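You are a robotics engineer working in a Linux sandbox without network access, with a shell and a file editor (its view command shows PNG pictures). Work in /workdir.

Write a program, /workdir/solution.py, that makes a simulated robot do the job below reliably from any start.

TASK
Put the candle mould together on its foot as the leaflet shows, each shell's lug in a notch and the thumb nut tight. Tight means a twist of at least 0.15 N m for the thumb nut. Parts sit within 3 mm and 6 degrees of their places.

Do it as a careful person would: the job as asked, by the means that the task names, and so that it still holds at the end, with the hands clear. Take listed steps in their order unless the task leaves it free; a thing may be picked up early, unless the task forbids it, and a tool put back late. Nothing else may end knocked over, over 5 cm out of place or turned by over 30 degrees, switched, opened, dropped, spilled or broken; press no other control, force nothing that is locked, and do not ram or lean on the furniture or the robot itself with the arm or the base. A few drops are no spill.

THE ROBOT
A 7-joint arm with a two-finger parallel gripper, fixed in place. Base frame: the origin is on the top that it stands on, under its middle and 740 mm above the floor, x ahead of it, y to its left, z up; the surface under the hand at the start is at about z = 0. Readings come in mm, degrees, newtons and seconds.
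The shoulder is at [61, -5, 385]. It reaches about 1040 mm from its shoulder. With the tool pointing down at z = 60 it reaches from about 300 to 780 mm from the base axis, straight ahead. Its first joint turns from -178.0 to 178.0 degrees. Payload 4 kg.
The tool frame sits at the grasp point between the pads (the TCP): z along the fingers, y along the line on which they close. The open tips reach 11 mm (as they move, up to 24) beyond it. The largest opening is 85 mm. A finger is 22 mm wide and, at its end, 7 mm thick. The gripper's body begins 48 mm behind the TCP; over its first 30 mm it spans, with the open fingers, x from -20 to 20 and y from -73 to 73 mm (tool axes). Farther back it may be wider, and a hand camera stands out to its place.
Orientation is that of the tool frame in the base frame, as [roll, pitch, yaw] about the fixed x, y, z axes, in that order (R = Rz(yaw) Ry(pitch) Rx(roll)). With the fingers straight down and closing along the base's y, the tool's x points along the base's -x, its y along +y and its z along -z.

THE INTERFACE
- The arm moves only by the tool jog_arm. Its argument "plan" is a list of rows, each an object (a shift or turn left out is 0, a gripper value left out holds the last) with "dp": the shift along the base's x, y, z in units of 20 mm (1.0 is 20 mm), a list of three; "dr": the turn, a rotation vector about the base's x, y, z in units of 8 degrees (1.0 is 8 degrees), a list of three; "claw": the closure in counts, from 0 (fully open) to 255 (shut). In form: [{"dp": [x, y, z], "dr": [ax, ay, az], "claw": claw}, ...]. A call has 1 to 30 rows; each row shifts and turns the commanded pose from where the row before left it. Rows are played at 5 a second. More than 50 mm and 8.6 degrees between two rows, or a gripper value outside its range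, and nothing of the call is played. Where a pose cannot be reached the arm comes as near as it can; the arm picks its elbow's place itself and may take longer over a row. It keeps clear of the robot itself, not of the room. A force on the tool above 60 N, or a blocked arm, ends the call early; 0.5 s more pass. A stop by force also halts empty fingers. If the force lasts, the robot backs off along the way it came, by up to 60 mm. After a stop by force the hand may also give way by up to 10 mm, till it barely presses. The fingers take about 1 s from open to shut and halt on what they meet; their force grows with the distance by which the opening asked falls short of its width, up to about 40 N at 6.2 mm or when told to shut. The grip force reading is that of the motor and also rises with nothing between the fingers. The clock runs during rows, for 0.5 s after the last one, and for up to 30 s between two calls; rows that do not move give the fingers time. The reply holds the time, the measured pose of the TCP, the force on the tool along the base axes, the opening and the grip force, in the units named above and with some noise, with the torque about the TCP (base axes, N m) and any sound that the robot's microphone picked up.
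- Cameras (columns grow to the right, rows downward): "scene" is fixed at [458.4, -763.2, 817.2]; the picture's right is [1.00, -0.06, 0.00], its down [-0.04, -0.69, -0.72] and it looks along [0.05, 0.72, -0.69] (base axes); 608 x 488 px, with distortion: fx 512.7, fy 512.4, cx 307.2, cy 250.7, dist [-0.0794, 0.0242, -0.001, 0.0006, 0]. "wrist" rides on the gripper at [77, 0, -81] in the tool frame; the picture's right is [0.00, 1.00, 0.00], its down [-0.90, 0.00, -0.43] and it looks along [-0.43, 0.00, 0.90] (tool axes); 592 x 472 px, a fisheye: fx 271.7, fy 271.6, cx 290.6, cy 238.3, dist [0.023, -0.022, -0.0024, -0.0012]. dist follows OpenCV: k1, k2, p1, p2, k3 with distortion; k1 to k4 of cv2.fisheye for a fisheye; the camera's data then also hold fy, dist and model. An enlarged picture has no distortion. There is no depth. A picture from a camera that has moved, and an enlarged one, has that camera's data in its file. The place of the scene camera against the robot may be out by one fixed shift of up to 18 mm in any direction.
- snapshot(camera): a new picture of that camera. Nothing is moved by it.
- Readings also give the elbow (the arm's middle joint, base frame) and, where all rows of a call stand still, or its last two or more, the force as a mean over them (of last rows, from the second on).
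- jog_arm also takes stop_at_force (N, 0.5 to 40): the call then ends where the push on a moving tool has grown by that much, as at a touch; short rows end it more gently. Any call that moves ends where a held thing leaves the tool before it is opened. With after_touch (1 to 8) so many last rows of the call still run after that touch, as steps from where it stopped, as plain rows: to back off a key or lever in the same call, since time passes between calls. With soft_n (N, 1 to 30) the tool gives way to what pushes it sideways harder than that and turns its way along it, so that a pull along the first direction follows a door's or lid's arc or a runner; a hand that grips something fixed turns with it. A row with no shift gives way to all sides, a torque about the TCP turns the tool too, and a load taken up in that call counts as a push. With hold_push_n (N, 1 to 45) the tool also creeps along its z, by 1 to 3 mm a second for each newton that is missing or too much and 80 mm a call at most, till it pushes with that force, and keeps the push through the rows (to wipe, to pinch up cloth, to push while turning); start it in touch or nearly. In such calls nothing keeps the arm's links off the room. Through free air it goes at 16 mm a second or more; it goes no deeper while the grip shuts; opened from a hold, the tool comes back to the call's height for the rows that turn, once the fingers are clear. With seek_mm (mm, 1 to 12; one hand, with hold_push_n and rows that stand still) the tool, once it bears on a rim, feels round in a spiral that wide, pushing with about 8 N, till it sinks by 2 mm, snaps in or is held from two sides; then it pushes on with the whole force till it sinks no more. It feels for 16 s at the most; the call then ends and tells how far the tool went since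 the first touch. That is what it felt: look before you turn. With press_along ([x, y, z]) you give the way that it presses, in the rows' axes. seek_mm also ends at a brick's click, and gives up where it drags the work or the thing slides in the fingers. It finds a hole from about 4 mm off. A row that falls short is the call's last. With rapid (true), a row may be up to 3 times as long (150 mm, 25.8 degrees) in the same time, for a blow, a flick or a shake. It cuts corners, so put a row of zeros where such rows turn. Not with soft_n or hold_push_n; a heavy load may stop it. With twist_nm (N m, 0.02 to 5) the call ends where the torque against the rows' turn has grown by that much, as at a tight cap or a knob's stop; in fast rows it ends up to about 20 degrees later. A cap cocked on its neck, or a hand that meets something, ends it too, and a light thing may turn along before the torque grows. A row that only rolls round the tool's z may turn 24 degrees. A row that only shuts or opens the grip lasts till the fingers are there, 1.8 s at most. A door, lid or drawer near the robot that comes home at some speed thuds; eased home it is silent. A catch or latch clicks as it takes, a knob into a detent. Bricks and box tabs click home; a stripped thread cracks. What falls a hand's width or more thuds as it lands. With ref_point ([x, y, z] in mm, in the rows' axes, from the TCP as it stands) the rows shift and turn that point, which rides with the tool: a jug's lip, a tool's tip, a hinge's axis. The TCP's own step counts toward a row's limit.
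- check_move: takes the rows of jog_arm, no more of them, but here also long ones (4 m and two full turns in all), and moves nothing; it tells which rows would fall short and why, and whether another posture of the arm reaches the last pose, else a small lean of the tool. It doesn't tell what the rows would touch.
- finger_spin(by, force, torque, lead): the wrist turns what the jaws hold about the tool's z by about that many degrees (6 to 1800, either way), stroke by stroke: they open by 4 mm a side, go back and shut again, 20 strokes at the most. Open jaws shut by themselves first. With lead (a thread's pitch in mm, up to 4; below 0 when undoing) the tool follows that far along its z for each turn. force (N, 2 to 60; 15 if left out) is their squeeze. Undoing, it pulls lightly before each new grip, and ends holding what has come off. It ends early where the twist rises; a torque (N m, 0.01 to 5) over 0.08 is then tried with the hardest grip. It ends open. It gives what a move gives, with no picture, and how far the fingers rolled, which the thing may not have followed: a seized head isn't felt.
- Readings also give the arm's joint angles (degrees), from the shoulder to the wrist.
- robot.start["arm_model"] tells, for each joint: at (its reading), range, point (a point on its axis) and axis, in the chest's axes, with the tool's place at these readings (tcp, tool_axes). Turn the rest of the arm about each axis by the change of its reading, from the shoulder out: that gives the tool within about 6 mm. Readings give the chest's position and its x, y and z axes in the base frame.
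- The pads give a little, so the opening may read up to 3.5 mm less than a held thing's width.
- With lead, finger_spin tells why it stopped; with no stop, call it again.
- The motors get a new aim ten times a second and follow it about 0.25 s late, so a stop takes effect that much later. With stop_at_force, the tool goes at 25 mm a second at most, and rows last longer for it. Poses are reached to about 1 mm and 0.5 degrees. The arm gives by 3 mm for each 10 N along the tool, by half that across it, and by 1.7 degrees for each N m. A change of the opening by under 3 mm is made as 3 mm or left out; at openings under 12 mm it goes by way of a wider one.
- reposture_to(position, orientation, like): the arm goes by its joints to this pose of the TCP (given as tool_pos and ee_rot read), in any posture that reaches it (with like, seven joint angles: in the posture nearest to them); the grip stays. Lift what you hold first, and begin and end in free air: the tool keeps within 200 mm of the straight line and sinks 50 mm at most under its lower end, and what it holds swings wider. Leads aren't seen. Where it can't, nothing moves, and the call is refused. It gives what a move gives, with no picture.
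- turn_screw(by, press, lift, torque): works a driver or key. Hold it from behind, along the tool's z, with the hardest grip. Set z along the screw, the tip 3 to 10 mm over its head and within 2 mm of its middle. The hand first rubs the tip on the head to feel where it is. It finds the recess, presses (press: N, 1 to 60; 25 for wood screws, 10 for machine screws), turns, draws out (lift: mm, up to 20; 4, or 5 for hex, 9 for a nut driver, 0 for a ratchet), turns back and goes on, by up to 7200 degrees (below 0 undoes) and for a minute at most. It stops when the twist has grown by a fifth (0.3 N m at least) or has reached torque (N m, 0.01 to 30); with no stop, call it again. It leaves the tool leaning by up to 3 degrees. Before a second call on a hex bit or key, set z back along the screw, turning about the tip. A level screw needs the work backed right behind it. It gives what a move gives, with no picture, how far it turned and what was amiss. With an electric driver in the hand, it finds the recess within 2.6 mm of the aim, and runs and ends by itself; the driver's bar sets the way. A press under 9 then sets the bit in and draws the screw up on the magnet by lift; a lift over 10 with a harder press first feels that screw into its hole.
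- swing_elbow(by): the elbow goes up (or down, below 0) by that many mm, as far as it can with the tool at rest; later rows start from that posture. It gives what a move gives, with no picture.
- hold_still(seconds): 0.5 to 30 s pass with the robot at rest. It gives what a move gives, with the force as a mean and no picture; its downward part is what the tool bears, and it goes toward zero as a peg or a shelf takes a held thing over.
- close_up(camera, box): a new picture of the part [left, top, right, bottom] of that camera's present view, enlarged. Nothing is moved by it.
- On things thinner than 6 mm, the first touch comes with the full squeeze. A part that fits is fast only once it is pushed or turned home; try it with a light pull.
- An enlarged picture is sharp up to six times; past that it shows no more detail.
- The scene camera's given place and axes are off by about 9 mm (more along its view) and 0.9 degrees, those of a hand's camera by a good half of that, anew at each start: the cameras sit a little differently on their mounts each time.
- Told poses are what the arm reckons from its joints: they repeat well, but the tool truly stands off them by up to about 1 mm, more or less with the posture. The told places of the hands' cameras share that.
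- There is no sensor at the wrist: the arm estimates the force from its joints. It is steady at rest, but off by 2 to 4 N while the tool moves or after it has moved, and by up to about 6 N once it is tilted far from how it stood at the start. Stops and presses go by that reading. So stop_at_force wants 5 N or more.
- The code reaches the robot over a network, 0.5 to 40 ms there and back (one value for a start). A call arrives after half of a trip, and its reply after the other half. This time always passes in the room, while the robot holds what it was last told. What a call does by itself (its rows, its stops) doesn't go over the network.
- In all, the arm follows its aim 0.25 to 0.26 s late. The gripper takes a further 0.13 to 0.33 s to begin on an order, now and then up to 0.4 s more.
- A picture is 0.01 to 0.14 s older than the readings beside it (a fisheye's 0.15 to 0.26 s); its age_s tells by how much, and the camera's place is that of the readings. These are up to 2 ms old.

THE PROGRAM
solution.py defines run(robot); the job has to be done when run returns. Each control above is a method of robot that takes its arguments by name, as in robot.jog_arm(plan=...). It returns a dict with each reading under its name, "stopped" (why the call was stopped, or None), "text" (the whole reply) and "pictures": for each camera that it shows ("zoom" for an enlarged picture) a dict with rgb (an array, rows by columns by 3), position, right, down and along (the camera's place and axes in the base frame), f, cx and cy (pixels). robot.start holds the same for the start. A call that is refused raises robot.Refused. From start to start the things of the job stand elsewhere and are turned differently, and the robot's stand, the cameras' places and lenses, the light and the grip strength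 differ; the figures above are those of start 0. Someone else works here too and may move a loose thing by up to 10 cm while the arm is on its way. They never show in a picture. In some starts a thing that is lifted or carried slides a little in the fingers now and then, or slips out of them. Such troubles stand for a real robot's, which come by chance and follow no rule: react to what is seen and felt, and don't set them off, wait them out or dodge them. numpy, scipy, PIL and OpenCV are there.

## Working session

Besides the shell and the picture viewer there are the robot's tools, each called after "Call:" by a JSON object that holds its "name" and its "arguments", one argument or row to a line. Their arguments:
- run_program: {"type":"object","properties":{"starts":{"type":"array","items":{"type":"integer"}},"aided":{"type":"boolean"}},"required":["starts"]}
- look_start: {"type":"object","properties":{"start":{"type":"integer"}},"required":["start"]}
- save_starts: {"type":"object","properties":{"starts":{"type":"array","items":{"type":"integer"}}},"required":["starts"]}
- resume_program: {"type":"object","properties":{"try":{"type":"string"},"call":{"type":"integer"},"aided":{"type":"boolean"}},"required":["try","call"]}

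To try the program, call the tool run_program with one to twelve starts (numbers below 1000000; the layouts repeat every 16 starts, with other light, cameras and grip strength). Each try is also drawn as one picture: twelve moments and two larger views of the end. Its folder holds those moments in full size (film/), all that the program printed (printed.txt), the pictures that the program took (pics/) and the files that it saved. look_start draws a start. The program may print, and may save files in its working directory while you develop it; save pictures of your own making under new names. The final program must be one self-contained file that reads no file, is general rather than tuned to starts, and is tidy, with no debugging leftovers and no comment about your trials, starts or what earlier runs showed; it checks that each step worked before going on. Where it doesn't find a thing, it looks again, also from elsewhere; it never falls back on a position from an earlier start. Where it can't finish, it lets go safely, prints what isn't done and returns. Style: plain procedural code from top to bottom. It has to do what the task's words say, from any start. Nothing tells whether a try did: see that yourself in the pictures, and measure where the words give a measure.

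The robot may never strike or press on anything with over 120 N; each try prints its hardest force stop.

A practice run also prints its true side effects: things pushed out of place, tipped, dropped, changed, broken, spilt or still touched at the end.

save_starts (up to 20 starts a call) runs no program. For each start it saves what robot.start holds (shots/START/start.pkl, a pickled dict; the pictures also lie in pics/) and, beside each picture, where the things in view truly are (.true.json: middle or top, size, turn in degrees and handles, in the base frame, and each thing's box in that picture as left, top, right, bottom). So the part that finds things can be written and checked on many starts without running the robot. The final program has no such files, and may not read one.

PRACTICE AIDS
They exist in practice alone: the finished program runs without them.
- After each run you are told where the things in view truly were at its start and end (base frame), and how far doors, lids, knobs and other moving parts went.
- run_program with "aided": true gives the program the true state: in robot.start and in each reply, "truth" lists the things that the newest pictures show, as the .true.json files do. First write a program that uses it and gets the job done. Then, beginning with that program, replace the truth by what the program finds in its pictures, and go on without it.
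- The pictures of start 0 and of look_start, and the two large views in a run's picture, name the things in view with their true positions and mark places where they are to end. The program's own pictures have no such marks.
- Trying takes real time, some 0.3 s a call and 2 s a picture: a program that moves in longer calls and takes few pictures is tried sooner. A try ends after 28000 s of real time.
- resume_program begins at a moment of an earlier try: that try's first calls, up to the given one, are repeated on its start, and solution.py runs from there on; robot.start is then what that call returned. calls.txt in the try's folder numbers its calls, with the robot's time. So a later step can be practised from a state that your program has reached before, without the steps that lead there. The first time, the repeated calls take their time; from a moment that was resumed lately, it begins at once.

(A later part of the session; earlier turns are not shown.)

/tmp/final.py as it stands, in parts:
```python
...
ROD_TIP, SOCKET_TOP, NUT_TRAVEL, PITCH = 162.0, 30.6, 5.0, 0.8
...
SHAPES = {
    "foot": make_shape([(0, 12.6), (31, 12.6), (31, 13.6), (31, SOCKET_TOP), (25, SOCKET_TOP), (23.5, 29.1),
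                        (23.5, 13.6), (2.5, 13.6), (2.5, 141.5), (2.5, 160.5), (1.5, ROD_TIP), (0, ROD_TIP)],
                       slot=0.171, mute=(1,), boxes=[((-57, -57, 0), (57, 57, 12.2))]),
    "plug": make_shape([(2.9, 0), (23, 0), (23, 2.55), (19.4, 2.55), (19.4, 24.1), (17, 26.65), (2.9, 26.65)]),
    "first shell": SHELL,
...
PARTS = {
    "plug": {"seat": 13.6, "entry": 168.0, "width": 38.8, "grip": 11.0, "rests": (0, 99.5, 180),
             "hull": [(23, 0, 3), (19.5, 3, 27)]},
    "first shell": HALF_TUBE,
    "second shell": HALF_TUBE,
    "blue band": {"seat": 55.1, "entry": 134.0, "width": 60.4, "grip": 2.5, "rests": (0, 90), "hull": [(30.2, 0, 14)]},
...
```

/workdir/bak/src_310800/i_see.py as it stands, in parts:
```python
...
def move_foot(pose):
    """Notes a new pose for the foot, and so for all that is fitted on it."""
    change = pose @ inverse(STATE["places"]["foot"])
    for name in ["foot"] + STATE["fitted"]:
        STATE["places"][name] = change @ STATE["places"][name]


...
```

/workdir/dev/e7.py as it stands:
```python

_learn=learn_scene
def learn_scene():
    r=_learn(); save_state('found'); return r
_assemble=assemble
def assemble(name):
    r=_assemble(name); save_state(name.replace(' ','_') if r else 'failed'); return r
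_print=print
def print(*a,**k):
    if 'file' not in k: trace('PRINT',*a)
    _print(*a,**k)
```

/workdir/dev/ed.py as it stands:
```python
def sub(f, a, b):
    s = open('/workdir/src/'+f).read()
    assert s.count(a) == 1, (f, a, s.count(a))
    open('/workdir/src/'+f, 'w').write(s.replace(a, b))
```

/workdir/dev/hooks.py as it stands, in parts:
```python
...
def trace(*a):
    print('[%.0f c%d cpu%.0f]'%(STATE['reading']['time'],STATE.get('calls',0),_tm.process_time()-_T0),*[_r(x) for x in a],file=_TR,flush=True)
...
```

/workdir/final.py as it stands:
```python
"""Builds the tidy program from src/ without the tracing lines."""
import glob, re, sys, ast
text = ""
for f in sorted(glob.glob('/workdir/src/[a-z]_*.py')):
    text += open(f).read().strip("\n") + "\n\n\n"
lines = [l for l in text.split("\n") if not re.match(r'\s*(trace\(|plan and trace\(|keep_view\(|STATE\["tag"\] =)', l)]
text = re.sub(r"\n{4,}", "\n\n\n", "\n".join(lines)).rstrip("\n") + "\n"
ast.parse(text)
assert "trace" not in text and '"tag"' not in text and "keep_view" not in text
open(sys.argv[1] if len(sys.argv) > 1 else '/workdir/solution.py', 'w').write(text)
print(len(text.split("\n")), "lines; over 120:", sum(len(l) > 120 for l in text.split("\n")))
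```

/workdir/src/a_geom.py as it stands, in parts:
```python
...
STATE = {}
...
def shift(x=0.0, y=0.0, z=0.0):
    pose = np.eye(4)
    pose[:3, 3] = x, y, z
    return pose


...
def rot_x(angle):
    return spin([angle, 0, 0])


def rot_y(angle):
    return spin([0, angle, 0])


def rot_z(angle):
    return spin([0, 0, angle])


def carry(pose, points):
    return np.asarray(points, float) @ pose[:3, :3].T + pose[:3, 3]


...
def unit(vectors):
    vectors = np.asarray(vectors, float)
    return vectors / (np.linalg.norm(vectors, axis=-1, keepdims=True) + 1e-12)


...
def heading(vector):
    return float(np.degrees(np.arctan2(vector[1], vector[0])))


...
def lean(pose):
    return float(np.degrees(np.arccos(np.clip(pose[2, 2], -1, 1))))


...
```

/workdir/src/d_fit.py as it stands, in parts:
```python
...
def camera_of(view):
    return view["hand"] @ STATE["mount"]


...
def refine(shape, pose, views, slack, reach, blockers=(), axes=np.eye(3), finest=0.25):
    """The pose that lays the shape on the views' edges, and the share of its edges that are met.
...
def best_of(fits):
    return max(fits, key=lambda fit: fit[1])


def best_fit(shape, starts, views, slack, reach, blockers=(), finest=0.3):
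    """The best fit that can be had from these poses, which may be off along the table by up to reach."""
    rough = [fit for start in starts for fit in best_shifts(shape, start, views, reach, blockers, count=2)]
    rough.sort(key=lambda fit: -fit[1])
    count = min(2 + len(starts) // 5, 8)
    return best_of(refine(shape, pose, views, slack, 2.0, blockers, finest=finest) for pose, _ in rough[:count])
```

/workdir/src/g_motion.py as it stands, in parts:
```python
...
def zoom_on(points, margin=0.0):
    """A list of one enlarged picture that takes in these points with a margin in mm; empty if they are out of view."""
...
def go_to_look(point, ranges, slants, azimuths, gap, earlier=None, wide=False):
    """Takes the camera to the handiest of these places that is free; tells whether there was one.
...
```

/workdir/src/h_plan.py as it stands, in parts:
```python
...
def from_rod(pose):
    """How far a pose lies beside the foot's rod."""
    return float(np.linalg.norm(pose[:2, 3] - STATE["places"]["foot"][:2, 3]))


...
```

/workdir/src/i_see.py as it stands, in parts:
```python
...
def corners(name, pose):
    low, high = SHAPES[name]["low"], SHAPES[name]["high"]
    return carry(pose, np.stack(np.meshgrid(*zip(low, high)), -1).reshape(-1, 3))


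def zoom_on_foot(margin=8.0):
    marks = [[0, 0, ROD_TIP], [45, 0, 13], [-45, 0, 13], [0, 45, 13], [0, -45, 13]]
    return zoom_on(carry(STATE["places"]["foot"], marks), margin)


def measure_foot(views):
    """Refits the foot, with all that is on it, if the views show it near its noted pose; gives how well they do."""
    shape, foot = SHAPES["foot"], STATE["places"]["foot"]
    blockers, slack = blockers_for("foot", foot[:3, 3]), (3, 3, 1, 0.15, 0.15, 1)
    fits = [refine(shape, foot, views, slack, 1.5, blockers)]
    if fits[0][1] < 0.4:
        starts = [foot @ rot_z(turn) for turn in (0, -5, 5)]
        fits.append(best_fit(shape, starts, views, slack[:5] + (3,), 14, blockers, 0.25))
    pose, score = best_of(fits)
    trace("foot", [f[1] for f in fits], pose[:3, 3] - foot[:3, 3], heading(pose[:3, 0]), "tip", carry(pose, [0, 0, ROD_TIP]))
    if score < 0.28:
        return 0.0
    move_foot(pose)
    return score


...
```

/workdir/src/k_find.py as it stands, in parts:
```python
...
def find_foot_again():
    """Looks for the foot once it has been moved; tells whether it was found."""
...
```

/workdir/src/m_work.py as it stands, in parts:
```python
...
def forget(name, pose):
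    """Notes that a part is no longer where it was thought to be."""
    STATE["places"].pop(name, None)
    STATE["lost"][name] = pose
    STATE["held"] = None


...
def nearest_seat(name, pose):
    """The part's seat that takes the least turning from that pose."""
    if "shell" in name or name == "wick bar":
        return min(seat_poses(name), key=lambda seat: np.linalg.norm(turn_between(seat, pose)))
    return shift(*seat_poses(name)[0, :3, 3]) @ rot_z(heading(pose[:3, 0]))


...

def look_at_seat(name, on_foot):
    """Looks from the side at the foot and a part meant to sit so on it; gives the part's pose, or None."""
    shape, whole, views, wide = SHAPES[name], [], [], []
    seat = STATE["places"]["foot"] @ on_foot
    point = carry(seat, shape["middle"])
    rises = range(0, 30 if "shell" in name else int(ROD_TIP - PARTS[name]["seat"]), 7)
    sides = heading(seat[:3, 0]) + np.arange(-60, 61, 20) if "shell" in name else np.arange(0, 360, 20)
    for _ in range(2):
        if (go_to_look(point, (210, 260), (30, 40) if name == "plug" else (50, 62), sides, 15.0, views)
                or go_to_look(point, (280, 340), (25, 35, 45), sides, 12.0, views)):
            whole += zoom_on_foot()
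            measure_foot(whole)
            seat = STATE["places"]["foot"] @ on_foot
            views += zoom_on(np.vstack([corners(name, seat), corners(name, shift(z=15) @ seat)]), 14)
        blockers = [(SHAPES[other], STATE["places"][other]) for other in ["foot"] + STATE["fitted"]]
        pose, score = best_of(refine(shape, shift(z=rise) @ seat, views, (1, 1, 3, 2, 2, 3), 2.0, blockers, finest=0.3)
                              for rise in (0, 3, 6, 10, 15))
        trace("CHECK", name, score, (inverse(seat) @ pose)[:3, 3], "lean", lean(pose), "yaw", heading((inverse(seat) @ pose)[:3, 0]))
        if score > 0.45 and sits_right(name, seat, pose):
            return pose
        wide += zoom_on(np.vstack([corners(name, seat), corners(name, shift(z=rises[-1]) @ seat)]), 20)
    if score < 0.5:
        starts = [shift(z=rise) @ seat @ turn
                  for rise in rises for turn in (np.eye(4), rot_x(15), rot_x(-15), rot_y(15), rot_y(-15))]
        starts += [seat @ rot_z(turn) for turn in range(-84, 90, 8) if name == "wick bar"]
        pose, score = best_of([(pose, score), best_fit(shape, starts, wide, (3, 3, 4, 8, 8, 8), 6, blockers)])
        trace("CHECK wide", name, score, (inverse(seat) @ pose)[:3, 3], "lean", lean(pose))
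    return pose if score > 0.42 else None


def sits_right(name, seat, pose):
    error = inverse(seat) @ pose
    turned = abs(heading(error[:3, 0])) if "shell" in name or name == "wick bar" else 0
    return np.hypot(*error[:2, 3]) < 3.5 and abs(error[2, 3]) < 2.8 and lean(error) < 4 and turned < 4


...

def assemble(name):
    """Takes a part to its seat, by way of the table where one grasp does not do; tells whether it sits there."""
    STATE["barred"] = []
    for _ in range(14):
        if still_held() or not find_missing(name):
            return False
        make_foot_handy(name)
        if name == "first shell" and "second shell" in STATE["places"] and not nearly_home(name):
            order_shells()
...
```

```bash
cd /workdir && cp -r src bak/src_312132 && python3 - <<'EOF'
exec(open('dev/ed.py').read())
s=open('src/m_work.py').read()
a=s.index("def look_at_seat"); b=s.index("def assemble")
new='''def sits_right(name, seat, pose, views):
    """Whether a pose matches a seat, leaving aside the depth along the line of sight, which a view tells poorly."""
    point = carry(seat, SHAPES[name]["middle"])
    sight = unit(sum(unit(camera_of(view)[:3, 3] - point) for view in views))
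    miss = carry(pose, SHAPES[name]["middle"]) - point
    miss -= sight * np.clip(miss[:2] @ sight[:2] / (sight[:2] @ sight[:2] + 0.01), -7, 7)
    error = inverse(seat) @ pose
    turned = abs(heading(error[:3, 0])) if "shell" in name or name == "wick bar" else 0
    return np.hypot(*miss[:2]) < 3 and abs(miss[2]) < 2.8 and lean(error) < 4 and turned < 4


def look_at_seat(name, on_foot):
    """Looks from the side at a part meant to sit so on the foot; gives its pose on the foot, or None if unseen.

    The pose given is the one that was asked for if the part sits right.
    """
    shape, whole, views, wide = SHAPES[name], [], [], []
    seat = STATE["places"]["foot"] @ on_foot
    point = carry(seat, shape["middle"])
    rises = range(0, 30 if "shell" in name else int(ROD_TIP - PARTS[name]["seat"]), 7)
    sides = heading(seat[:3, 0]) + np.arange(-60, 61, 20) if "shell" in name else np.arange(0, 360, 20)
    for _ in range(2):
        if (go_to_look(point, (210, 260), (30, 40) if name == "plug" else (50, 62), sides, 15.0, views)
                or go_to_look(point, (280, 340), (25, 35, 45), sides, 12.0, views)):
            whole += zoom_on_foot()
            measure_foot(whole)
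            seat = STATE["places"]["foot"] @ on_foot
            views += zoom_on(np.vstack([corners(name, seat), corners(name, shift(z=15) @ seat)]), 14)
        blockers = [(SHAPES[other], STATE["places"][other]) for other in ["foot"] + STATE["fitted"]]
        pose, score = best_of(refine(shape, shift(z=rise) @ seat, views, (1, 1, 3, 2, 2, 3), 2.0, blockers, finest=0.3)
                              for rise in (0, 3, 6, 10, 15))
        trace("CHECK", name, score, (inverse(seat) @ pose)[:3, 3], "lean", lean(pose), "yaw", heading((inverse(seat) @ pose)[:3, 0]))
        if score > 0.45 and sits_right(name, seat, pose, views):
            return on_foot
        wide += zoom_on(np.vstack([corners(name, seat), corners(name, shift(z=rises[-1]) @ seat)]), 20)
    if score < 0.5:
        starts = [shift(z=rise) @ seat @ turn
                  for rise in rises for turn in (np.eye(4), rot_x(15), rot_x(-15), rot_y(15), rot_y(-15))]
        starts += [seat @ rot_z(turn) for turn in range(-84, 90, 8) if name == "wick bar"]
        pose, score = best_of([(pose, score), best_fit(shape, starts, wide, (3, 3, 4, 8, 8, 8), 6, blockers)])
        trace("CHECK wide", name, score, (inverse(seat) @ pose)[:3, 3], "lean", lean(pose))
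    if score < 0.42:
        return None
    return on_foot if sits_right(name, seat, pose, views + wide) else inverse(STATE["places"]["foot"]) @ pose


def check_seat(name, last):
    """Tells whether a part that has left the fingers over the foot sits right; notes where it is."""
    foot = STATE["places"]["foot"]
    on_foot = inverse(foot) @ nearest_seat(name, last) @ shift(z=NUT_TRAVEL * (name == "thumb nut"))
    seen = look_at_seat(name, on_foot)
    if seen is None and not measure_foot(zoom_on_foot()) and find_foot_again():
        seen = look_at_seat(name, on_foot)
    if from_rod(foot) < 9:
        move_foot(foot)
    if seen is None:
        forget(name, last)
    else:
        STATE["places"][name] = STATE["places"]["foot"] @ seen
    if seen is on_foot:
        STATE["fitted"].append(name)
    return seen is on_foot


'''
open('src/m_work.py','w').write(s[:a]+new+s[b:])
sub('i_see.py','''    fits = [refine(shape, foot, views, slack, 1.5, blockers)]
    if fits[0][1] < 0.4:
        starts = [foot @ rot_z(turn) for turn in (0, -5, 5)]
        fits.append(best_fit(shape, starts, views, slack[:5] + (3,), 14, blockers, 0.25))
    pose, score = best_of(fits)
    trace("foot", [f[1] for f in fits], pose[:3, 3] - foot[:3, 3], heading(pose[:3, 0]), "tip", carry(pose, [0, 0, ROD_TIP]))
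''','''    pose, score = refine(shape, foot, views, slack, 1.5, blockers)
    if score < 0.4:
        starts = [foot @ rot_z(turn) for turn in (0, -5, 5)]
        other, share = best_fit(shape, starts, views, slack[:5] + (3,), 14, blockers, 0.25)
        trace("  foot wide", score, share)
        if score < 0.28 or share > score + 0.12:
            pose, score = other, share
    trace("foot", score, pose[:3, 3] - foot[:3, 3], heading(pose[:3, 0]), "tip", carry(pose, [0, 0, ROD_TIP]))
''')
EOF
grep -n "sits_right" src/* dev/hooks.py dev/e7.py dev/nospin.py; grep -n "def refine" -A32 src/d_fit.py; grep -n "def unit" -A4 src/a_geom.py; grep -n "def zoom_on" -A25 src/e_arm.py src/g_motion.py
```

```text
src/m_work.py:356:def sits_right(name, seat, pose, views):
src/m_work.py:388:        if score > 0.45 and sits_right(name, seat, pose, views):
src/m_work.py:399:    return on_foot if sits_right(name, seat, pose, views + wide) else inverse(STATE["places"]["foot"]) @ pose
118:def refine(shape, pose, views, slack, reach, blockers=(), axes=np.eye(3), finest=0.25):
119-    """The pose that lays the shape on the views' edges, and the share of its edges that are met.
120-
121-    slack is the spread allowed to shifts along and turns about the axes; reach is how far off it may start.
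122-    """
123-    basis, total = np.kron(np.eye(2), axes), np.zeros(6)
124-    widths = np.geomspace(max(reach, 0.5), finest, 3 + int(np.log2(max(reach, 0.5) / finest)))
125-    for width in widths:
126-        match = gather(shape, pose, views, 2.5 * width, blockers, 2 if width > 1 else 1)
127-        if match is None or len(match["pixel"]) < 15:
128-            return pose, 0.0
129-        jacobian = match["by_pose"] @ basis
130-        step = solve_step(match, jacobian, slack, [width] * 5, anchor=total)
131-        pose, total = nudged(pose, basis @ step, carry(pose, shape["middle"])), total + step
132-    return pose, float(agreement(match, jacobian @ step, finest)[0].mean())
133-
134-
135-def best_shifts(shape, pose, views, reach, blockers=(), axes=np.eye(3)[:, :2], count=1):
136-    """The poses, shifted along two axes by up to reach, at which the most edges are met, with their shares."""
137-    match = gather(shape, pose, views, 1.3 * reach, blockers, 3)
138-    if match is None:
139-        return [(pose, 0.0)]
140-    grid = np.stack(np.meshgrid(*[np.linspace(-reach, reach, 25)] * 2), -1) @ axes.T
141-    score = agreement(match, grid @ match["by_pose"][:, :3].T, reach / 14)[0].mean(-1)
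142-    peaks = np.flatnonzero(score == ndimage.maximum_filter(score, 3))
143-    peaks = peaks[np.argsort(-score.ravel()[peaks])[:count]]
144-    return [(shift(*grid.reshape(-1, 3)[k]) @ pose, score.flat[k]) for k in peaks]
145-
146-
147-def best_of(fits):
148-    return max(fits, key=lambda fit: fit[1])
149-
150-
56:def unit(vectors):
57-    vectors = np.asarray(vectors, float)
58-    return vectors / (np.linalg.norm(vectors, axis=-1, keepdims=True) + 1e-12)
59-
60-
src/g_motion.py:217:def zoom_on(points, margin=0.0):
src/g_motion.py-218-    """A list of one enlarged picture that takes in these points with a margin in mm; empty if they are out of view."""
src/g_motion.py-219-    lens = STATE["lens"]
src/g_motion.py-220-    local = carry(inverse(hand_pose() @ STATE["mount"]), np.atleast_2d(points))
src/g_motion.py-221-    pixels = to_pixels(lens, local)
src/g_motion.py-222-    middle = (pixels.min(0) + pixels.max(0)) / 2
src/g_motion.py-223-    if not in_frame(lens, middle, 25):
src/g_motion.py-224-        return []
src/g_motion.py-225-    half = max(np.ptp(pixels, axis=0).max() / 2 + margin * lens["f"] / np.linalg.norm(local, axis=1).min(), 20)
src/g_motion.py-226-    rows, columns = lens["rgb"].shape[:2]
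src/g_motion.py-227-    box = np.clip(np.r_[middle - half, middle + half], 0, [columns, rows] * 2)
src/g_motion.py-228-    reply = call("close_up", camera="wrist", box=[int(edge) for edge in box])
src/g_motion.py-229-    return [as_view(picture) for picture in reply["pictures"].values()]
src/g_motion.py-230-
src/g_motion.py-231-
src/g_motion.py-232-def eye_poses(point, ranges, slants, azimuths, aims=(0,)):
src/g_motion.py-233-    """Hand poses whose camera looks at the point from those sides; aim turns the view off the point."""
src/g_motion.py-234-    poses = [shift(*point) @ rot_z(azimuth) @ rot_y(slant) @ shift(z=span) @ rot_z(90) @ rot_x(180 + aim)
src/g_motion.py-235-             @ rot_z(180) @ inverse(STATE["mount"])
src/g_motion.py-236-             for span in ranges for slant in slants for azimuth in azimuths for aim in aims]
src/g_motion.py-237-    return np.array(poses)
src/g_motion.py-238-
src/g_motion.py-239-
src/g_motion.py-240-def hindrance(point, eyes, earlier):
src/g_motion.py-241-    """For each eye, what speaks against it: known things in the way, or the side of an earlier view."""
src/g_motion.py-242-    marks = point + np.array([[0, 0, 0], [20, 0, 0], [-20, 0, 0], [0, 20, 0], [0, -20, 0]])
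```

```bash
cd /workdir && python3 - <<'EOF'
exec(open('dev/ed.py').read())
sub('m_work.py','''    """Looks from the side at a part meant to sit so on the foot; gives its pose on the foot, or None if unseen.

    The pose given is the one that was asked for if the part sits right.
    """
''','''    """Looks from the side at a part meant to sit so on the foot; gives its pose there (or None) and if it is right."""
''')
sub('m_work.py','''            return on_foot
        wide''','''            return on_foot, True
        wide''')
sub('m_work.py','''        return None
    return on_foot if sits_right(name, seat, pose, views + wide) else inverse(STATE["places"]["foot"]) @ pose
''','''        return None, False
    if sits_right(name, seat, pose, views + wide):
        return on_foot, True
    return inverse(STATE["places"]["foot"]) @ pose, False
''')
sub('m_work.py','''    seen = look_at_seat(name, on_foot)
    if seen is None and not measure_foot(zoom_on_foot()) and find_foot_again():
        seen = look_at_seat(name, on_foot)
''','''    seen, right = look_at_seat(name, on_foot)
    if seen is None and not measure_foot(zoom_on_foot()) and find_foot_again():
        seen, right = look_at_seat(name, on_foot)
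''')
sub('m_work.py','''    if seen is on_foot:
        STATE["fitted"].append(name)
    return seen is on_foot
''','''    if right:
        STATE["fitted"].append(name)
    return right
''')
EOF
python3 final.py && python3 dev/lint.py solution.py; ./build.sh dev/e7.py dev/nospin.py; cat dev/nospin.py
```

```text
2376 lines; over 120: 0
unused globals []
2464 solution.py

def run_down(): return True
def tighten():
    over_nut(); get_clear(); gap_under_nut(); return True
```

Call:
{"name": "run_program", "arguments": {
  "starts": [202,213,214,215,216,217,218,219,220,221,222,223]
}}

```text
start 202: the program ran to its end; ended at 741 s after 487 calls; force stops 0; side effects: none; picture: runs/038_start202/film.png
truly, at the start (base frame, mm): mould foot middle [324.0, -77.0, 81.0], turned -167.0 degrees; seal plug middle [580.0, 132.0, 19.0], turned -69.0 degrees; mould shell middle [554.0, -17.0, 55.0], turned -40.0 degrees; mould shell middle [502.0, 28.0, 55.0], turned -20.0 degrees; wide blue band middle [21.0, -388.0, 7.0], turned 143.0 degrees; narrow yellow band middle [187.0, -272.0, 12.0], turned -135.0 degrees; pouring collar middle [105.0, -449.0, 11.0], turned 20.0 degrees; wick bar middle [-25.0, -337.0, 5.0], turned 46.0 degrees; thumb nut middle [512.0, 182.0, 13.0], turned -2.0 degrees; shell tray middle [556.0, 149.0, 7.0], turned -136.0 degrees; pink daisy t-shirt middle [713.0, 295.0, 32.0], its own corners (two of the hem, then the upper outer ends) [[661.0, 236.0, 1.0], [705.0, 293.0, 1.0], [818.0, 260.0, 1.0], [620.0, 311.0, 1.0]], the middle of its top edge [788.0, 339.0, 5.0], 21% lying open
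truly, at the end (base frame, mm): mould foot middle [324.0, -77.0, 81.0], turned -167.0 degrees; mould shell middle [309.0, -81.0, 72.0], turned -167.0 degrees; mould shell middle [338.0, -74.0, 72.0], turned 13.0 degrees; wide blue band middle [324.0, -78.0, 63.0], turned -159.0 degrees; narrow yellow band middle [324.0, -78.0, 99.0], turned -166.0 degrees; pouring collar middle [324.0, -78.0, 131.0], turned 48.0 degrees; wick bar middle [324.0, -78.0, 146.0], turned -167.0 degrees; thumb nut middle [324.0, -77.0, 162.0], turned -3.0 degrees; candle mould leaflet middle [442.0, -304.0, 133.0], turned -126.0 degrees; mould parts tray middle [117.0, -272.0, 5.0], turned -135.0 degrees; shell tray middle [556.0, 149.0, 7.0], turned -136.0 degrees
The plug is not where it was seen.
The mould is together and its nut is tight.

start 213: the program ran to its end; ended at 810 s after 516 calls; force stops 0; side effects: none; picture: runs/038_start213/film.png
truly, at the start (base frame, mm): mould foot middle [288.0, -84.0, 81.0], turned -142.0 degrees; seal plug middle [442.0, 194.0, 19.0], turned -135.0 degrees; mould shell middle [566.0, 193.0, 55.0], turned 61.0 degrees; mould shell middle [466.0, 127.0, 60.0], turned 116.0 degrees; wide blue band middle [41.0, -345.0, 12.0], turned -130.0 degrees; narrow yellow band middle [235.0, -255.0, 7.0], turned 140.0 degrees; pouring collar middle [11.0, -439.0, 11.0], turned -11.0 degrees; wick bar middle [29.0, -204.0, 10.0], turned -130.0 degrees; thumb nut middle [321.0, 47.0, 8.0], turned -175.0 degrees; candle mould leaflet middle [412.0, -293.0, 133.0], turned -137.0 degrees; mould parts tray middle [35.0, -275.0, 5.0], turned -130.0 degrees
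truly, at the end (base frame, mm): mould foot middle [288.0, -84.0, 81.0], turned -142.0 degrees; mould shell middle [276.0, -94.0, 72.0], turned -141.0 degrees; mould shell middle [300.0, -75.0, 72.0], turned 39.0 degrees; wide blue band middle [288.0, -84.0, 63.0], turned -60.0 degrees; narrow yellow band middle [288.0, -84.0, 99.0], turned -153.0 degrees; pouring collar middle [288.0, -84.0, 131.0], turned -4.0 degrees; wick bar middle [288.0, -84.0, 146.0], turned 38.0 degrees; thumb nut middle [288.0, -84.0, 162.0], turned 146.0 degrees; candle mould leaflet middle [412.0, -293.0, 133.0], turned -137.0 degrees; shell tray middle [442.0, 124.0, 7.0], turned -135.0 degrees; mould parts tray middle [35.0, -275.0, 5.0], turned -130.0 degrees
The second shell has left the fingers.
The collar is not where it was seen.
The mould is together and its nut is tight.

start 214: the program ran to its end; ended at 806 s after 503 calls; force stops 0; side effects: none; picture: runs/038_start214/film.png
truly, at the start (base frame, mm): mould foot middle [328.0, -95.0, 81.0], turned -117.0 degrees; seal plug middle [378.0, 76.0, 14.0], turned 122.0 degrees; mould shell middle [688.0, 139.0, 55.0], turned 23.0 degrees; mould shell middle [583.0, 13.0, 55.0], turned -171.0 degrees; wide blue band middle [8.0, -365.0, 7.0], turned -46.0 degrees; narrow yellow band middle [187.0, -281.0, 12.0], turned -135.0 degrees; pouring collar middle [45.0, -280.0, 16.0], turned -135.0 degrees; wick bar middle [116.0, -210.0, 10.0], turned -135.0 degrees; thumb nut middle [549.0, 262.0, 8.0], turned -177.0 degrees; candle mould leaflet middle [493.0, -265.0, 133.0], turned -132.0 degrees; shell tray middle [513.0, 124.0, 7.0], turned -135.0 degrees
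truly, at the end (base frame, mm): mould foot middle [328.0, -95.0, 81.0], turned -117.0 degrees; mould shell middle [335.0, -81.0, 72.0], turned 63.0 degrees; mould shell middle [321.0, -108.0, 72.0], turned -118.0 degrees; wide blue band middle [329.0, -94.0, 63.0], turned -13.0 degrees; narrow yellow band middle [328.0, -95.0, 99.0], turned -178.0 degrees; pouring collar middle [329.0, -95.0, 131.0], turned -162.0 degrees; wick bar middle [329.0, -94.0, 146.0], turned 63.0 degrees; thumb nut middle [328.0, -95.0, 162.0], turned 156.0 degrees; candle mould leaflet middle [493.0, -265.0, 133.0], turned -132.0 degrees; shell tray middle [513.0, 124.0, 7.0], turned -135.0 degrees
The mould is together and its nut is tight.

start 215: the program ran to its end; ended at 755 s after 498 calls; force stops 0; side effects: none; picture: runs/038_start215/film.png
truly, at the start (base frame, mm): mould foot middle [280.0, 188.0, 81.0], turned 35.0 degrees; seal plug middle [359.0, 411.0, 14.0], turned -17.0 degrees; mould shell middle [254.0, 402.0, 60.0], turned 74.0 degrees; mould shell middle [90.0, 270.0, 55.0], turned 177.0 degrees; wide blue band middle [254.0, -297.0, 7.0], turned -88.0 degrees; narrow yellow band middle [355.0, -58.0, 7.0], turned -77.0 degrees; pouring collar middle [175.0, -210.0, 16.0], turned -90.0 degrees; wick bar middle [175.0, -110.0, 10.0], turned -90.0 degrees; thumb nut middle [161.0, 487.0, 13.0], turned -135.0 degrees; candle mould leaflet middle [495.0, 120.0, 133.0], turned -90.0 degrees; mould parts tray middle [225.0, -160.0, 5.0], turned -90.0 degrees
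truly, at the end (base frame, mm): mould foot middle [280.0, 188.0, 81.0], turned 35.0 degrees; mould shell middle [293.0, 197.0, 72.0], turned 35.0 degrees; mould shell middle [268.0, 180.0, 72.0], turned -145.0 degrees; wide blue band middle [281.0, 189.0, 63.0], turned -22.0 degrees; narrow yellow band middle [281.0, 188.0, 99.0], turned 19.0 degrees; pouring collar middle [281.0, 188.0, 131.0], turned -114.0 degrees; wick bar middle [281.0, 188.0, 146.0], turned -145.0 degrees; thumb nut middle [280.0, 188.0, 162.0], turned 171.0 degrees; candle mould leaflet middle [495.0, 120.0, 133.0], turned -90.0 degrees; shell tray middle [225.0, 400.0, 7.0], turned -90.0 degrees; mould parts tray middle [225.0, -160.0, 5.0], turned -90.0 degrees
The mould is together and its nut is tight.

start 216: the program ran to its end; ended at 1215 s after 722 calls; force stops 0; side effects: none; picture: runs/038_start216/film.png
truly, at the start (base frame, mm): mould foot middle [548.0, 199.0, 81.0], turned 97.0 degrees; seal plug middle [684.0, 283.0, 19.0], turned -31.0 degrees; mould shell middle [626.0, 330.0, 60.0], turned 12.0 degrees; mould shell middle [797.0, 224.0, 55.0], turned -57.0 degrees; wide blue band middle [329.0, -131.0, 12.0], turned -135.0 degrees; narrow yellow band middle [400.0, -60.0, 12.0], turned -135.0 degrees; pouring collar middle [259.0, -201.0, 11.0], turned 180.0 degrees; wick bar middle [329.0, 11.0, 10.0], turned -135.0 degrees; thumb nut middle [737.0, 328.0, 13.0], turned -39.0 degrees; shell tray middle [725.0, 336.0, 7.0], turned -135.0 degrees
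truly, at the end (base frame, mm): mould foot middle [548.0, 199.0, 81.0], turned 97.0 degrees; mould shell middle [550.0, 184.0, 72.0], turned -83.0 degrees; mould shell middle [547.0, 214.0, 72.0], turned 97.0 degrees; wide blue band middle [549.0, 200.0, 63.0], turned -70.0 degrees; narrow yellow band middle [548.0, 199.0, 99.0], turned -67.0 degrees; pouring collar middle [549.0, 199.0, 131.0], turned -53.0 degrees; wick bar middle [549.0, 199.0, 146.0], turned -82.0 degrees; thumb nut middle [548.0, 199.0, 162.0], turned -141.0 degrees; candle mould leaflet middle [683.0, -61.0, 133.0], turned -131.0 degrees; shell tray middle [725.0, 336.0, 7.0], turned -135.0 degrees; mould parts tray middle [329.0, -60.0, 5.0], turned -135.0 degrees
The thumb nut is not where it was seen.
The thumb nut has left the fingers.
The thumb nut has left the fingers.
The mould is together and its nut is tight.

start 217: the program ran to its end; ended at 887 s after 537 calls; force stops 0; side effects: none; picture: runs/038_start217/film.png
truly, at the start (base frame, mm): mould foot middle [366.0, -87.0, 81.0], turned -117.0 degrees; seal plug middle [635.0, 65.0, 14.0], turned -177.0 degrees; mould shell middle [506.0, 185.0, 60.0], turned -112.0 degrees; mould shell middle [320.0, 114.0, 55.0], turned 57.0 degrees; wide blue band middle [259.0, -223.0, 7.0], turned 33.0 degrees; narrow yellow band middle [134.0, -351.0, 12.0], turned 126.0 degrees; pouring collar middle [46.0, -272.0, 16.0], turned -135.0 degrees; wick bar middle [36.0, -393.0, 5.0], turned -88.0 degrees; thumb nut middle [635.0, 201.0, 8.0], turned -61.0 degrees; candle mould leaflet middle [508.0, -237.0, 133.0], turned -141.0 degrees; shell tray middle [513.0, 124.0, 7.0], turned -135.0 degrees
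truly, at the end (base frame, mm): mould foot middle [366.0, -87.0, 81.0], turned -117.0 degrees; mould shell middle [359.0, -100.0, 72.0], turned -118.0 degrees; mould shell middle [374.0, -73.0, 72.0], turned 62.0 degrees; wide blue band middle [367.0, -87.0, 63.0], turned 66.0 degrees; narrow yellow band middle [366.0, -87.0, 99.0], turned 114.0 degrees; pouring collar middle [366.0, -87.0, 131.0], turned -132.0 degrees; wick bar middle [366.0, -86.0, 146.0], turned 63.0 degrees; thumb nut middle [366.0, -87.0, 162.0], turned -72.0 degrees; candle mould leaflet middle [508.0, -237.0, 133.0], turned -141.0 degrees; shell tray middle [513.0, 124.0, 7.0], turned -135.0 degrees; pink daisy t-shirt middle [713.0, 295.0, 32.0], its own corners (two of the hem, then the upper outer ends) [[661.0, 236.0, 1.0], [705.0, 293.0, 1.0], [818.0, 260.0, 1.0], [620.0, 311.0, 1.0]], the middle of its top edge [788.0, 339.0, 5.0], 21% lying open
The wick bar is not where it was seen.
The mould is together and its nut is tight.

start 218: the program ran to its end; ended at 1080 s after 672 calls; force stops 0; side effects: none; picture: runs/038_start218/film.png
truly, at the start (base frame, mm): mould foot middle [324.0, -77.0, 81.0], turned -167.0 degrees; seal plug middle [580.0, 132.0, 19.0], turned -69.0 degrees; mould shell middle [554.0, -17.0, 55.0], turned -40.0 degrees; mould shell middle [502.0, 28.0, 55.0], turned -20.0 degrees; wide blue band middle [21.0, -388.0, 7.0], turned 143.0 degrees; narrow yellow band middle [187.0, -272.0, 12.0], turned -135.0 degrees; pouring collar middle [105.0, -449.0, 11.0], turned 20.0 degrees; wick bar middle [-25.0, -337.0, 5.0], turned 46.0 degrees; thumb nut middle [512.0, 182.0, 13.0], turned -2.0 degrees; shell tray middle [556.0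, 149.0, 7.0], turned -136.0 degrees; pink daisy t-shirt middle [713.0, 295.0, 32.0], its own corners (two of the hem, then the upper outer ends) [[661.0, 236.0, 1.0], [705.0, 293.0, 1.0], [818.0, 260.0, 1.0], [620.0, 311.0, 1.0]], the middle of its top edge [788.0, 339.0, 5.0], 21% lying open; candle mould leaflet middle [442.0, -304.0, 133.0], turned -126.0 degrees
truly, at the end (base frame, mm): mould foot middle [324.0, -77.0, 81.0], turned -167.0 degrees; mould shell middle [310.0, -81.0, 72.0], turned -166.0 degrees; mould shell middle [339.0, -73.0, 72.0], turned 14.0 degrees; wide blue band middle [324.0, -76.0, 63.0], turned -161.0 degrees; narrow yellow band middle [325.0, -77.0, 99.0], turned -172.0 degrees; pouring collar middle [324.0, -77.0, 131.0], turned 43.0 degrees; wick bar middle [325.0, -77.0, 146.0], turned -167.0 degrees; thumb nut middle [324.0, -77.0, 162.0], turned -120.0 degrees; candle mould leaflet middle [442.0, -304.0, 133.0], turned -126.0 degrees; mould parts tray middle [117.0, -272.0, 5.0], turned -135.0 degrees; shell tray middle [556.0, 149.0, 7.0], turned -136.0 degrees
The thumb nut has left the fingers.
The thumb nut has left the fingers.
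The thumb nut has left the fingers.
The mould is together and its nut is tight.

start 219: the program ran to its end; ended at 1027 s after 605 calls; force stops 0; side effects: none; picture: runs/038_start219/film.png
truly, at the start (base frame, mm): mould foot middle [312.0, -44.0, 81.0], turned -31.0 degrees; seal plug middle [385.0, 133.0, 14.0], turned -168.0 degrees; mould shell middle [534.0, 318.0, 60.0], turned 7.0 degrees; mould shell middle [714.0, 86.0, 13.0], turned 118.0 degrees; wide blue band middle [117.0, -272.0, 12.0], turned -135.0 degrees; narrow yellow band middle [187.0, -202.0, 12.0], turned -135.0 degrees; pouring collar middle [10.0, -307.0, 11.0], turned -24.0 degrees; wick bar middle [117.0, -131.0, 10.0], turned -135.0 degrees; thumb nut middle [495.0, 184.0, 13.0], turned 152.0 degrees; candle mould leaflet middle [499.0, -215.0, 133.0], turned -133.0 degrees; shell tray middle [538.0, 226.0, 7.0], turned -133.0 degrees
truly, at the end (base frame, mm): mould foot middle [312.0, -44.0, 81.0], turned -31.0 degrees; mould shell middle [300.0, -37.0, 72.0], turned 151.0 degrees; mould shell middle [326.0, -52.0, 72.0], turned -29.0 degrees; wide blue band middle [313.0, -44.0, 63.0], turned -61.0 degrees; narrow yellow band middle [312.0, -44.0, 99.0], turned -166.0 degrees; pouring collar middle [313.0, -44.0, 131.0], turned 65.0 degrees; wick bar middle [312.0, -44.0, 146.0], turned -31.0 degrees; thumb nut middle [312.0, -44.0, 162.0], turned 122.0 degrees; candle mould leaflet middle [499.0, -215.0, 133.0], turned -133.0 degrees; mould parts tray middle [117.0, -202.0, 5.0], turned -135.0 degrees
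The first shell has left the fingers.
The mould is together and its nut is tight.

start 220: the program ran to its end; ended at 760 s after 491 calls; force stops 0; side effects: none; picture: runs/038_start220/film.png
truly, at the start (base frame, mm): mould foot middle [388.0, -42.0, 81.0], turned 48.0 degrees; seal plug middle [621.0, 69.0, 14.0], turned -71.0 degrees; mould shell middle [394.0, 115.0, 55.0], turned 17.0 degrees; mould shell middle [558.0, -14.0, 55.0], turned 79.0 degrees; wide blue band middle [255.0, -322.0, 7.0], turned -100.0 degrees; narrow yellow band middle [223.0, -237.0, 12.0], turned -135.0 degrees; pouring collar middle [19.0, -315.0, 11.0], turned 45.0 degrees; wick bar middle [152.0, -166.0, 10.0], turned -135.0 degrees; thumb nut middle [449.0, 75.0, 8.0], turned -32.0 degrees; candle mould leaflet middle [556.0, -235.0, 133.0], turned -135.0 degrees
truly, at the end (base frame, mm): mould foot middle [388.0, -42.0, 81.0], turned 48.0 degrees; mould shell middle [398.0, -31.0, 72.0], turned 47.0 degrees; mould shell middle [378.0, -53.0, 72.0], turned -132.0 degrees; wide blue band middle [387.0, -42.0, 63.0], turned -23.0 degrees; narrow yellow band middle [389.0, -42.0, 99.0], turned -162.0 degrees; pouring collar middle [388.0, -42.0, 131.0], turned 107.0 degrees; wick bar middle [389.0, -42.0, 146.0], turned -132.0 degrees; thumb nut middle [388.0, -42.0, 162.0], turned -57.0 degrees; candle mould leaflet middle [556.0, -235.0, 133.0], turned -135.0 degrees; shell tray middle [532.0, 215.0, 7.0], turned -128.0 degrees
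The blue band is not where it was seen.
The mould is together and its nut is tight.

start 221: the program ran to its end; ended at 741 s after 475 calls; force stops 0; side effects: none; picture: runs/038_start221/film.png
truly, at the start (base frame, mm): mould foot middle [365.0, -89.0, 81.0], turned 162.0 degrees; seal plug middle [519.0, 192.0, 19.0], turned -146.0 degrees; mould shell middle [497.0, -42.0, 55.0], turned 93.0 degrees; mould shell middle [613.0, 65.0, 55.0], turned 136.0 degrees; wide blue band middle [54.0, -416.0, 7.0], turned 39.0 degrees; narrow yellow band middle [296.0, -257.0, 7.0], turned -38.0 degrees; pouring collar middle [117.0, -343.0, 16.0], turned -63.0 degrees; wick bar middle [117.0, -202.0, 10.0], turned -135.0 degrees; thumb nut middle [428.0, 10.0, 8.0], turned 172.0 degrees; candle mould leaflet middle [509.0, -271.0, 133.0], turned -134.0 degrees; mould parts tray middle [117.0, -272.0, 5.0], turned -135.0 degrees
truly, at the end (base frame, mm): mould foot middle [365.0, -89.0, 81.0], turned 162.0 degrees; mould shell middle [379.0, -94.0, 72.0], turned -17.0 degrees; mould shell middle [351.0, -85.0, 72.0], turned 163.0 degrees; wide blue band middle [366.0, -89.0, 63.0], turned 96.0 degrees; narrow yellow band middle [365.0, -90.0, 99.0], turned 4.0 degrees; pouring collar middle [365.0, -89.0, 131.0], turned -80.0 degrees; wick bar middle [366.0, -89.0, 146.0], turned -17.0 degrees; thumb nut middle [365.0, -89.0, 162.0], turned 111.0 degrees; candle mould leaflet middle [509.0, -271.0, 133.0], turned -134.0 degrees; mould parts tray middle [117.0, -272.0, 5.0], turned -135.0 degrees
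The mould is together and its nut is tight.

start 222: the program ran to its end; ended at 728 s after 471 calls; force stops 0; side effects: none; picture: runs/038_start222/film.png
truly, at the start (base frame, mm): mould foot middle [334.0, -38.0, 81.0], turned 127.0 degrees; seal plug middle [482.0, 134.0, 19.0], turned 98.0 degrees; mould shell middle [709.0, 201.0, 55.0], turned 34.0 degrees; mould shell middle [358.0, 143.0, 55.0], turned 148.0 degrees; wide blue band middle [121.0, -321.0, 12.0], turned 135.0 degrees; narrow yellow band middle [336.0, -214.0, 7.0], turned -87.0 degrees; pouring collar middle [68.0, -254.0, 16.0], turned -129.0 degrees; wick bar middle [225.0, -349.0, 5.0], turned -168.0 degrees; thumb nut middle [588.0, 86.0, 13.0], turned 178.0 degrees; candle mould leaflet middle [560.0, -223.0, 133.0], turned -134.0 degrees; shell tray middle [549.0, 130.0, 7.0], turned -142.0 degrees
truly, at the end (base frame, mm): mould foot middle [334.0, -38.0, 81.0], turned 127.0 degrees; mould shell middle [343.0, -50.0, 72.0], turned -53.0 degrees; mould shell middle [325.0, -26.0, 72.0], turned 126.0 degrees; wide blue band middle [334.0, -38.0, 63.0], turned -156.0 degrees; narrow yellow band middle [334.0, -38.0, 99.0], turned -94.0 degrees; pouring collar middle [334.0, -39.0, 131.0], turned -150.0 degrees; wick bar middle [334.0, -39.0, 146.0], turned 127.0 degrees; thumb nut middle [334.0, -38.0, 162.0], turned 111.0 degrees; shell tray middle [549.0, 130.0, 7.0], turned -142.0 degrees; candle mould leaflet middle [560.0, -223.0, 133.0], turned -134.0 degrees
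The mould is together and its nut is tight.

start 223: the program ran to its end; ended at 1280 s after 746 calls; force stops 0; side effects: none; picture: runs/038_start223/film.png
truly, at the start (base frame, mm): mould foot middle [441.0, -114.0, 81.0], turned 34.0 degrees; seal plug middle [148.0, 174.0, 19.0], turned -21.0 degrees; mould shell middle [363.0, 110.0, 55.0], turned 58.0 degrees; mould shell middle [256.0, 165.0, 60.0], turned -88.0 degrees; wide blue band middle [697.0, -237.0, 12.0], turned -45.0 degrees; narrow yellow band middle [740.0, -164.0, 7.0], turned 139.0 degrees; pouring collar middle [735.0, -339.0, 11.0], turned -13.0 degrees; wick bar middle [555.0, -237.0, 10.0], turned -45.0 degrees; thumb nut middle [259.0, 310.0, 8.0], turned -118.0 degrees; mould parts tray middle [626.0, -237.0, 5.0], turned -45.0 degrees
truly, at the end (base frame, mm): mould foot middle [477.0, -28.0, 81.0], turned 31.0 degrees; mould shell middle [490.0, -20.0, 72.0], turned 33.0 degrees; mould shell middle [465.0, -36.0, 72.0], turned -147.0 degrees; wide blue band middle [477.0, -28.0, 63.0], turned 16.0 degrees; narrow yellow band middle [478.0, -27.0, 99.0], turned -178.0 degrees; pouring collar middle [478.0, -27.0, 131.0], turned 48.0 degrees; wick bar middle [478.0, -28.0, 146.0], turned 31.0 degrees; thumb nut middle [477.0, -28.0, 162.0], turned 123.0 degrees; mould parts tray middle [626.0, -237.0, 5.0], turned -45.0 degrees; candle mould leaflet middle [564.0, 187.0, 133.0], turned -38.0 degrees
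The plug has left the fingers.
The plug has left the fingers.
The plug has left the fingers.
The mould is together and its nut is tight.
```

```bash
cd /workdir && ls runs | tail -14 && grep -n "SLIDE\|socket\|not where\|LOST\|DRAG" runs/038_start223/trace.txt | cut -c1-220; grep -n "\] foot \|calibrated" runs/038_start223/trace.txt | cut -c1-200 | head -12; cat runs/038_start223/printed.txt
```

```text
037_start211
037_start212
038_start202
038_start213
038_start214
038_start215
038_start216
038_start217
038_start218
038_start219
038_start220
038_start221
038_start222
038_start223
90:[388 c207 cpu116] LOST 22.8 0.1 [424.59, -109.41, 187.08]
94:[416 c221 cpu128] DRAG [[246.63, -5.72, 70.31], [-0.5, 0.29, -0.82], [84.57, -30.78, 0.0]]
100:[466 c246 cpu139] DRAG [[251.27, -12.63, 70.31], [-0.5, 0.29, -0.82], [84.57, -30.78, 0.0]]
129:[622 c319 cpu224] LOST 22.8 0.0 [250.07, -2.39, 91.68]
154:[724 c384 cpu238] LOST 22.8 0.0 [232.45, -280.38, 130.95]
2:[24 c19 cpu9] foot [[[444.0, -112.0], 33.0, 0.88], [[404.0, 252.0], 51.0, 0.15], [[660.0, 40.0], 48.0, 0.14]]
8:[81 c51 cpu18] foot [[[480.0, -28.0], 30.0, 0.9], [[408.0, 248.0], 51.0, 0.15], [[68.0, 156.0], 15.0, 0.13]]
16:[124 c75 cpu21] calibrated [0.55, 0.49] [75.74, 1.33, -79.57] [0.4, 0.69, 0.04] [477.18, -27.01, 0.8] 30.99
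167:[792 c424 cpu249] foot 0.61 [-0.48, 0.04, 2.24] 30.97 tip [476.68, -26.27, 165.05]
192:[849 c464 cpu249] foot 0.5 [0.37, -0.45, -0.44] 31.0 tip [477.44, -26.73, 164.61]
201:[888 c485 cpu264] foot 0.78 [-0.68, -0.08, 0.19] 31.11 tip [476.99, -26.68, 165.24]
208:[920 c502 cpu264] foot 0.52 [0.06, 0.21, -1.88] 30.95 tip [476.66, -26.9, 163.36]
217:[961 c528 cpu268] foot 0.62 [0.95, -0.28, -0.19] 31.04 tip [477.72, -27.21, 165.05]
226:[994 c548 cpu269] foot 0.53 [1.03, 0.5, -1.77] 30.37 tip [477.91, -26.68, 163.28]
235:[1025 c568 cpu272] foot 0.62 [0.43, 0.81, -0.06] 31.3 tip [477.4, -27.78, 164.99]
243:[1059 c588 cpu273] foot 0.44 [0.53, 0.33, -1.91] 30.98 tip [477.82, -27.03, 163.09]
252:[1088 c608 cpu276] foot 0.7 [0.62, -0.39, 0.28] 31.05 tip [478.08, -28.03, 165.27]
The plug has left the fingers.
The plug has left the fingers.
The plug has left the fingers.
The mould is together and its nut is tight.
```

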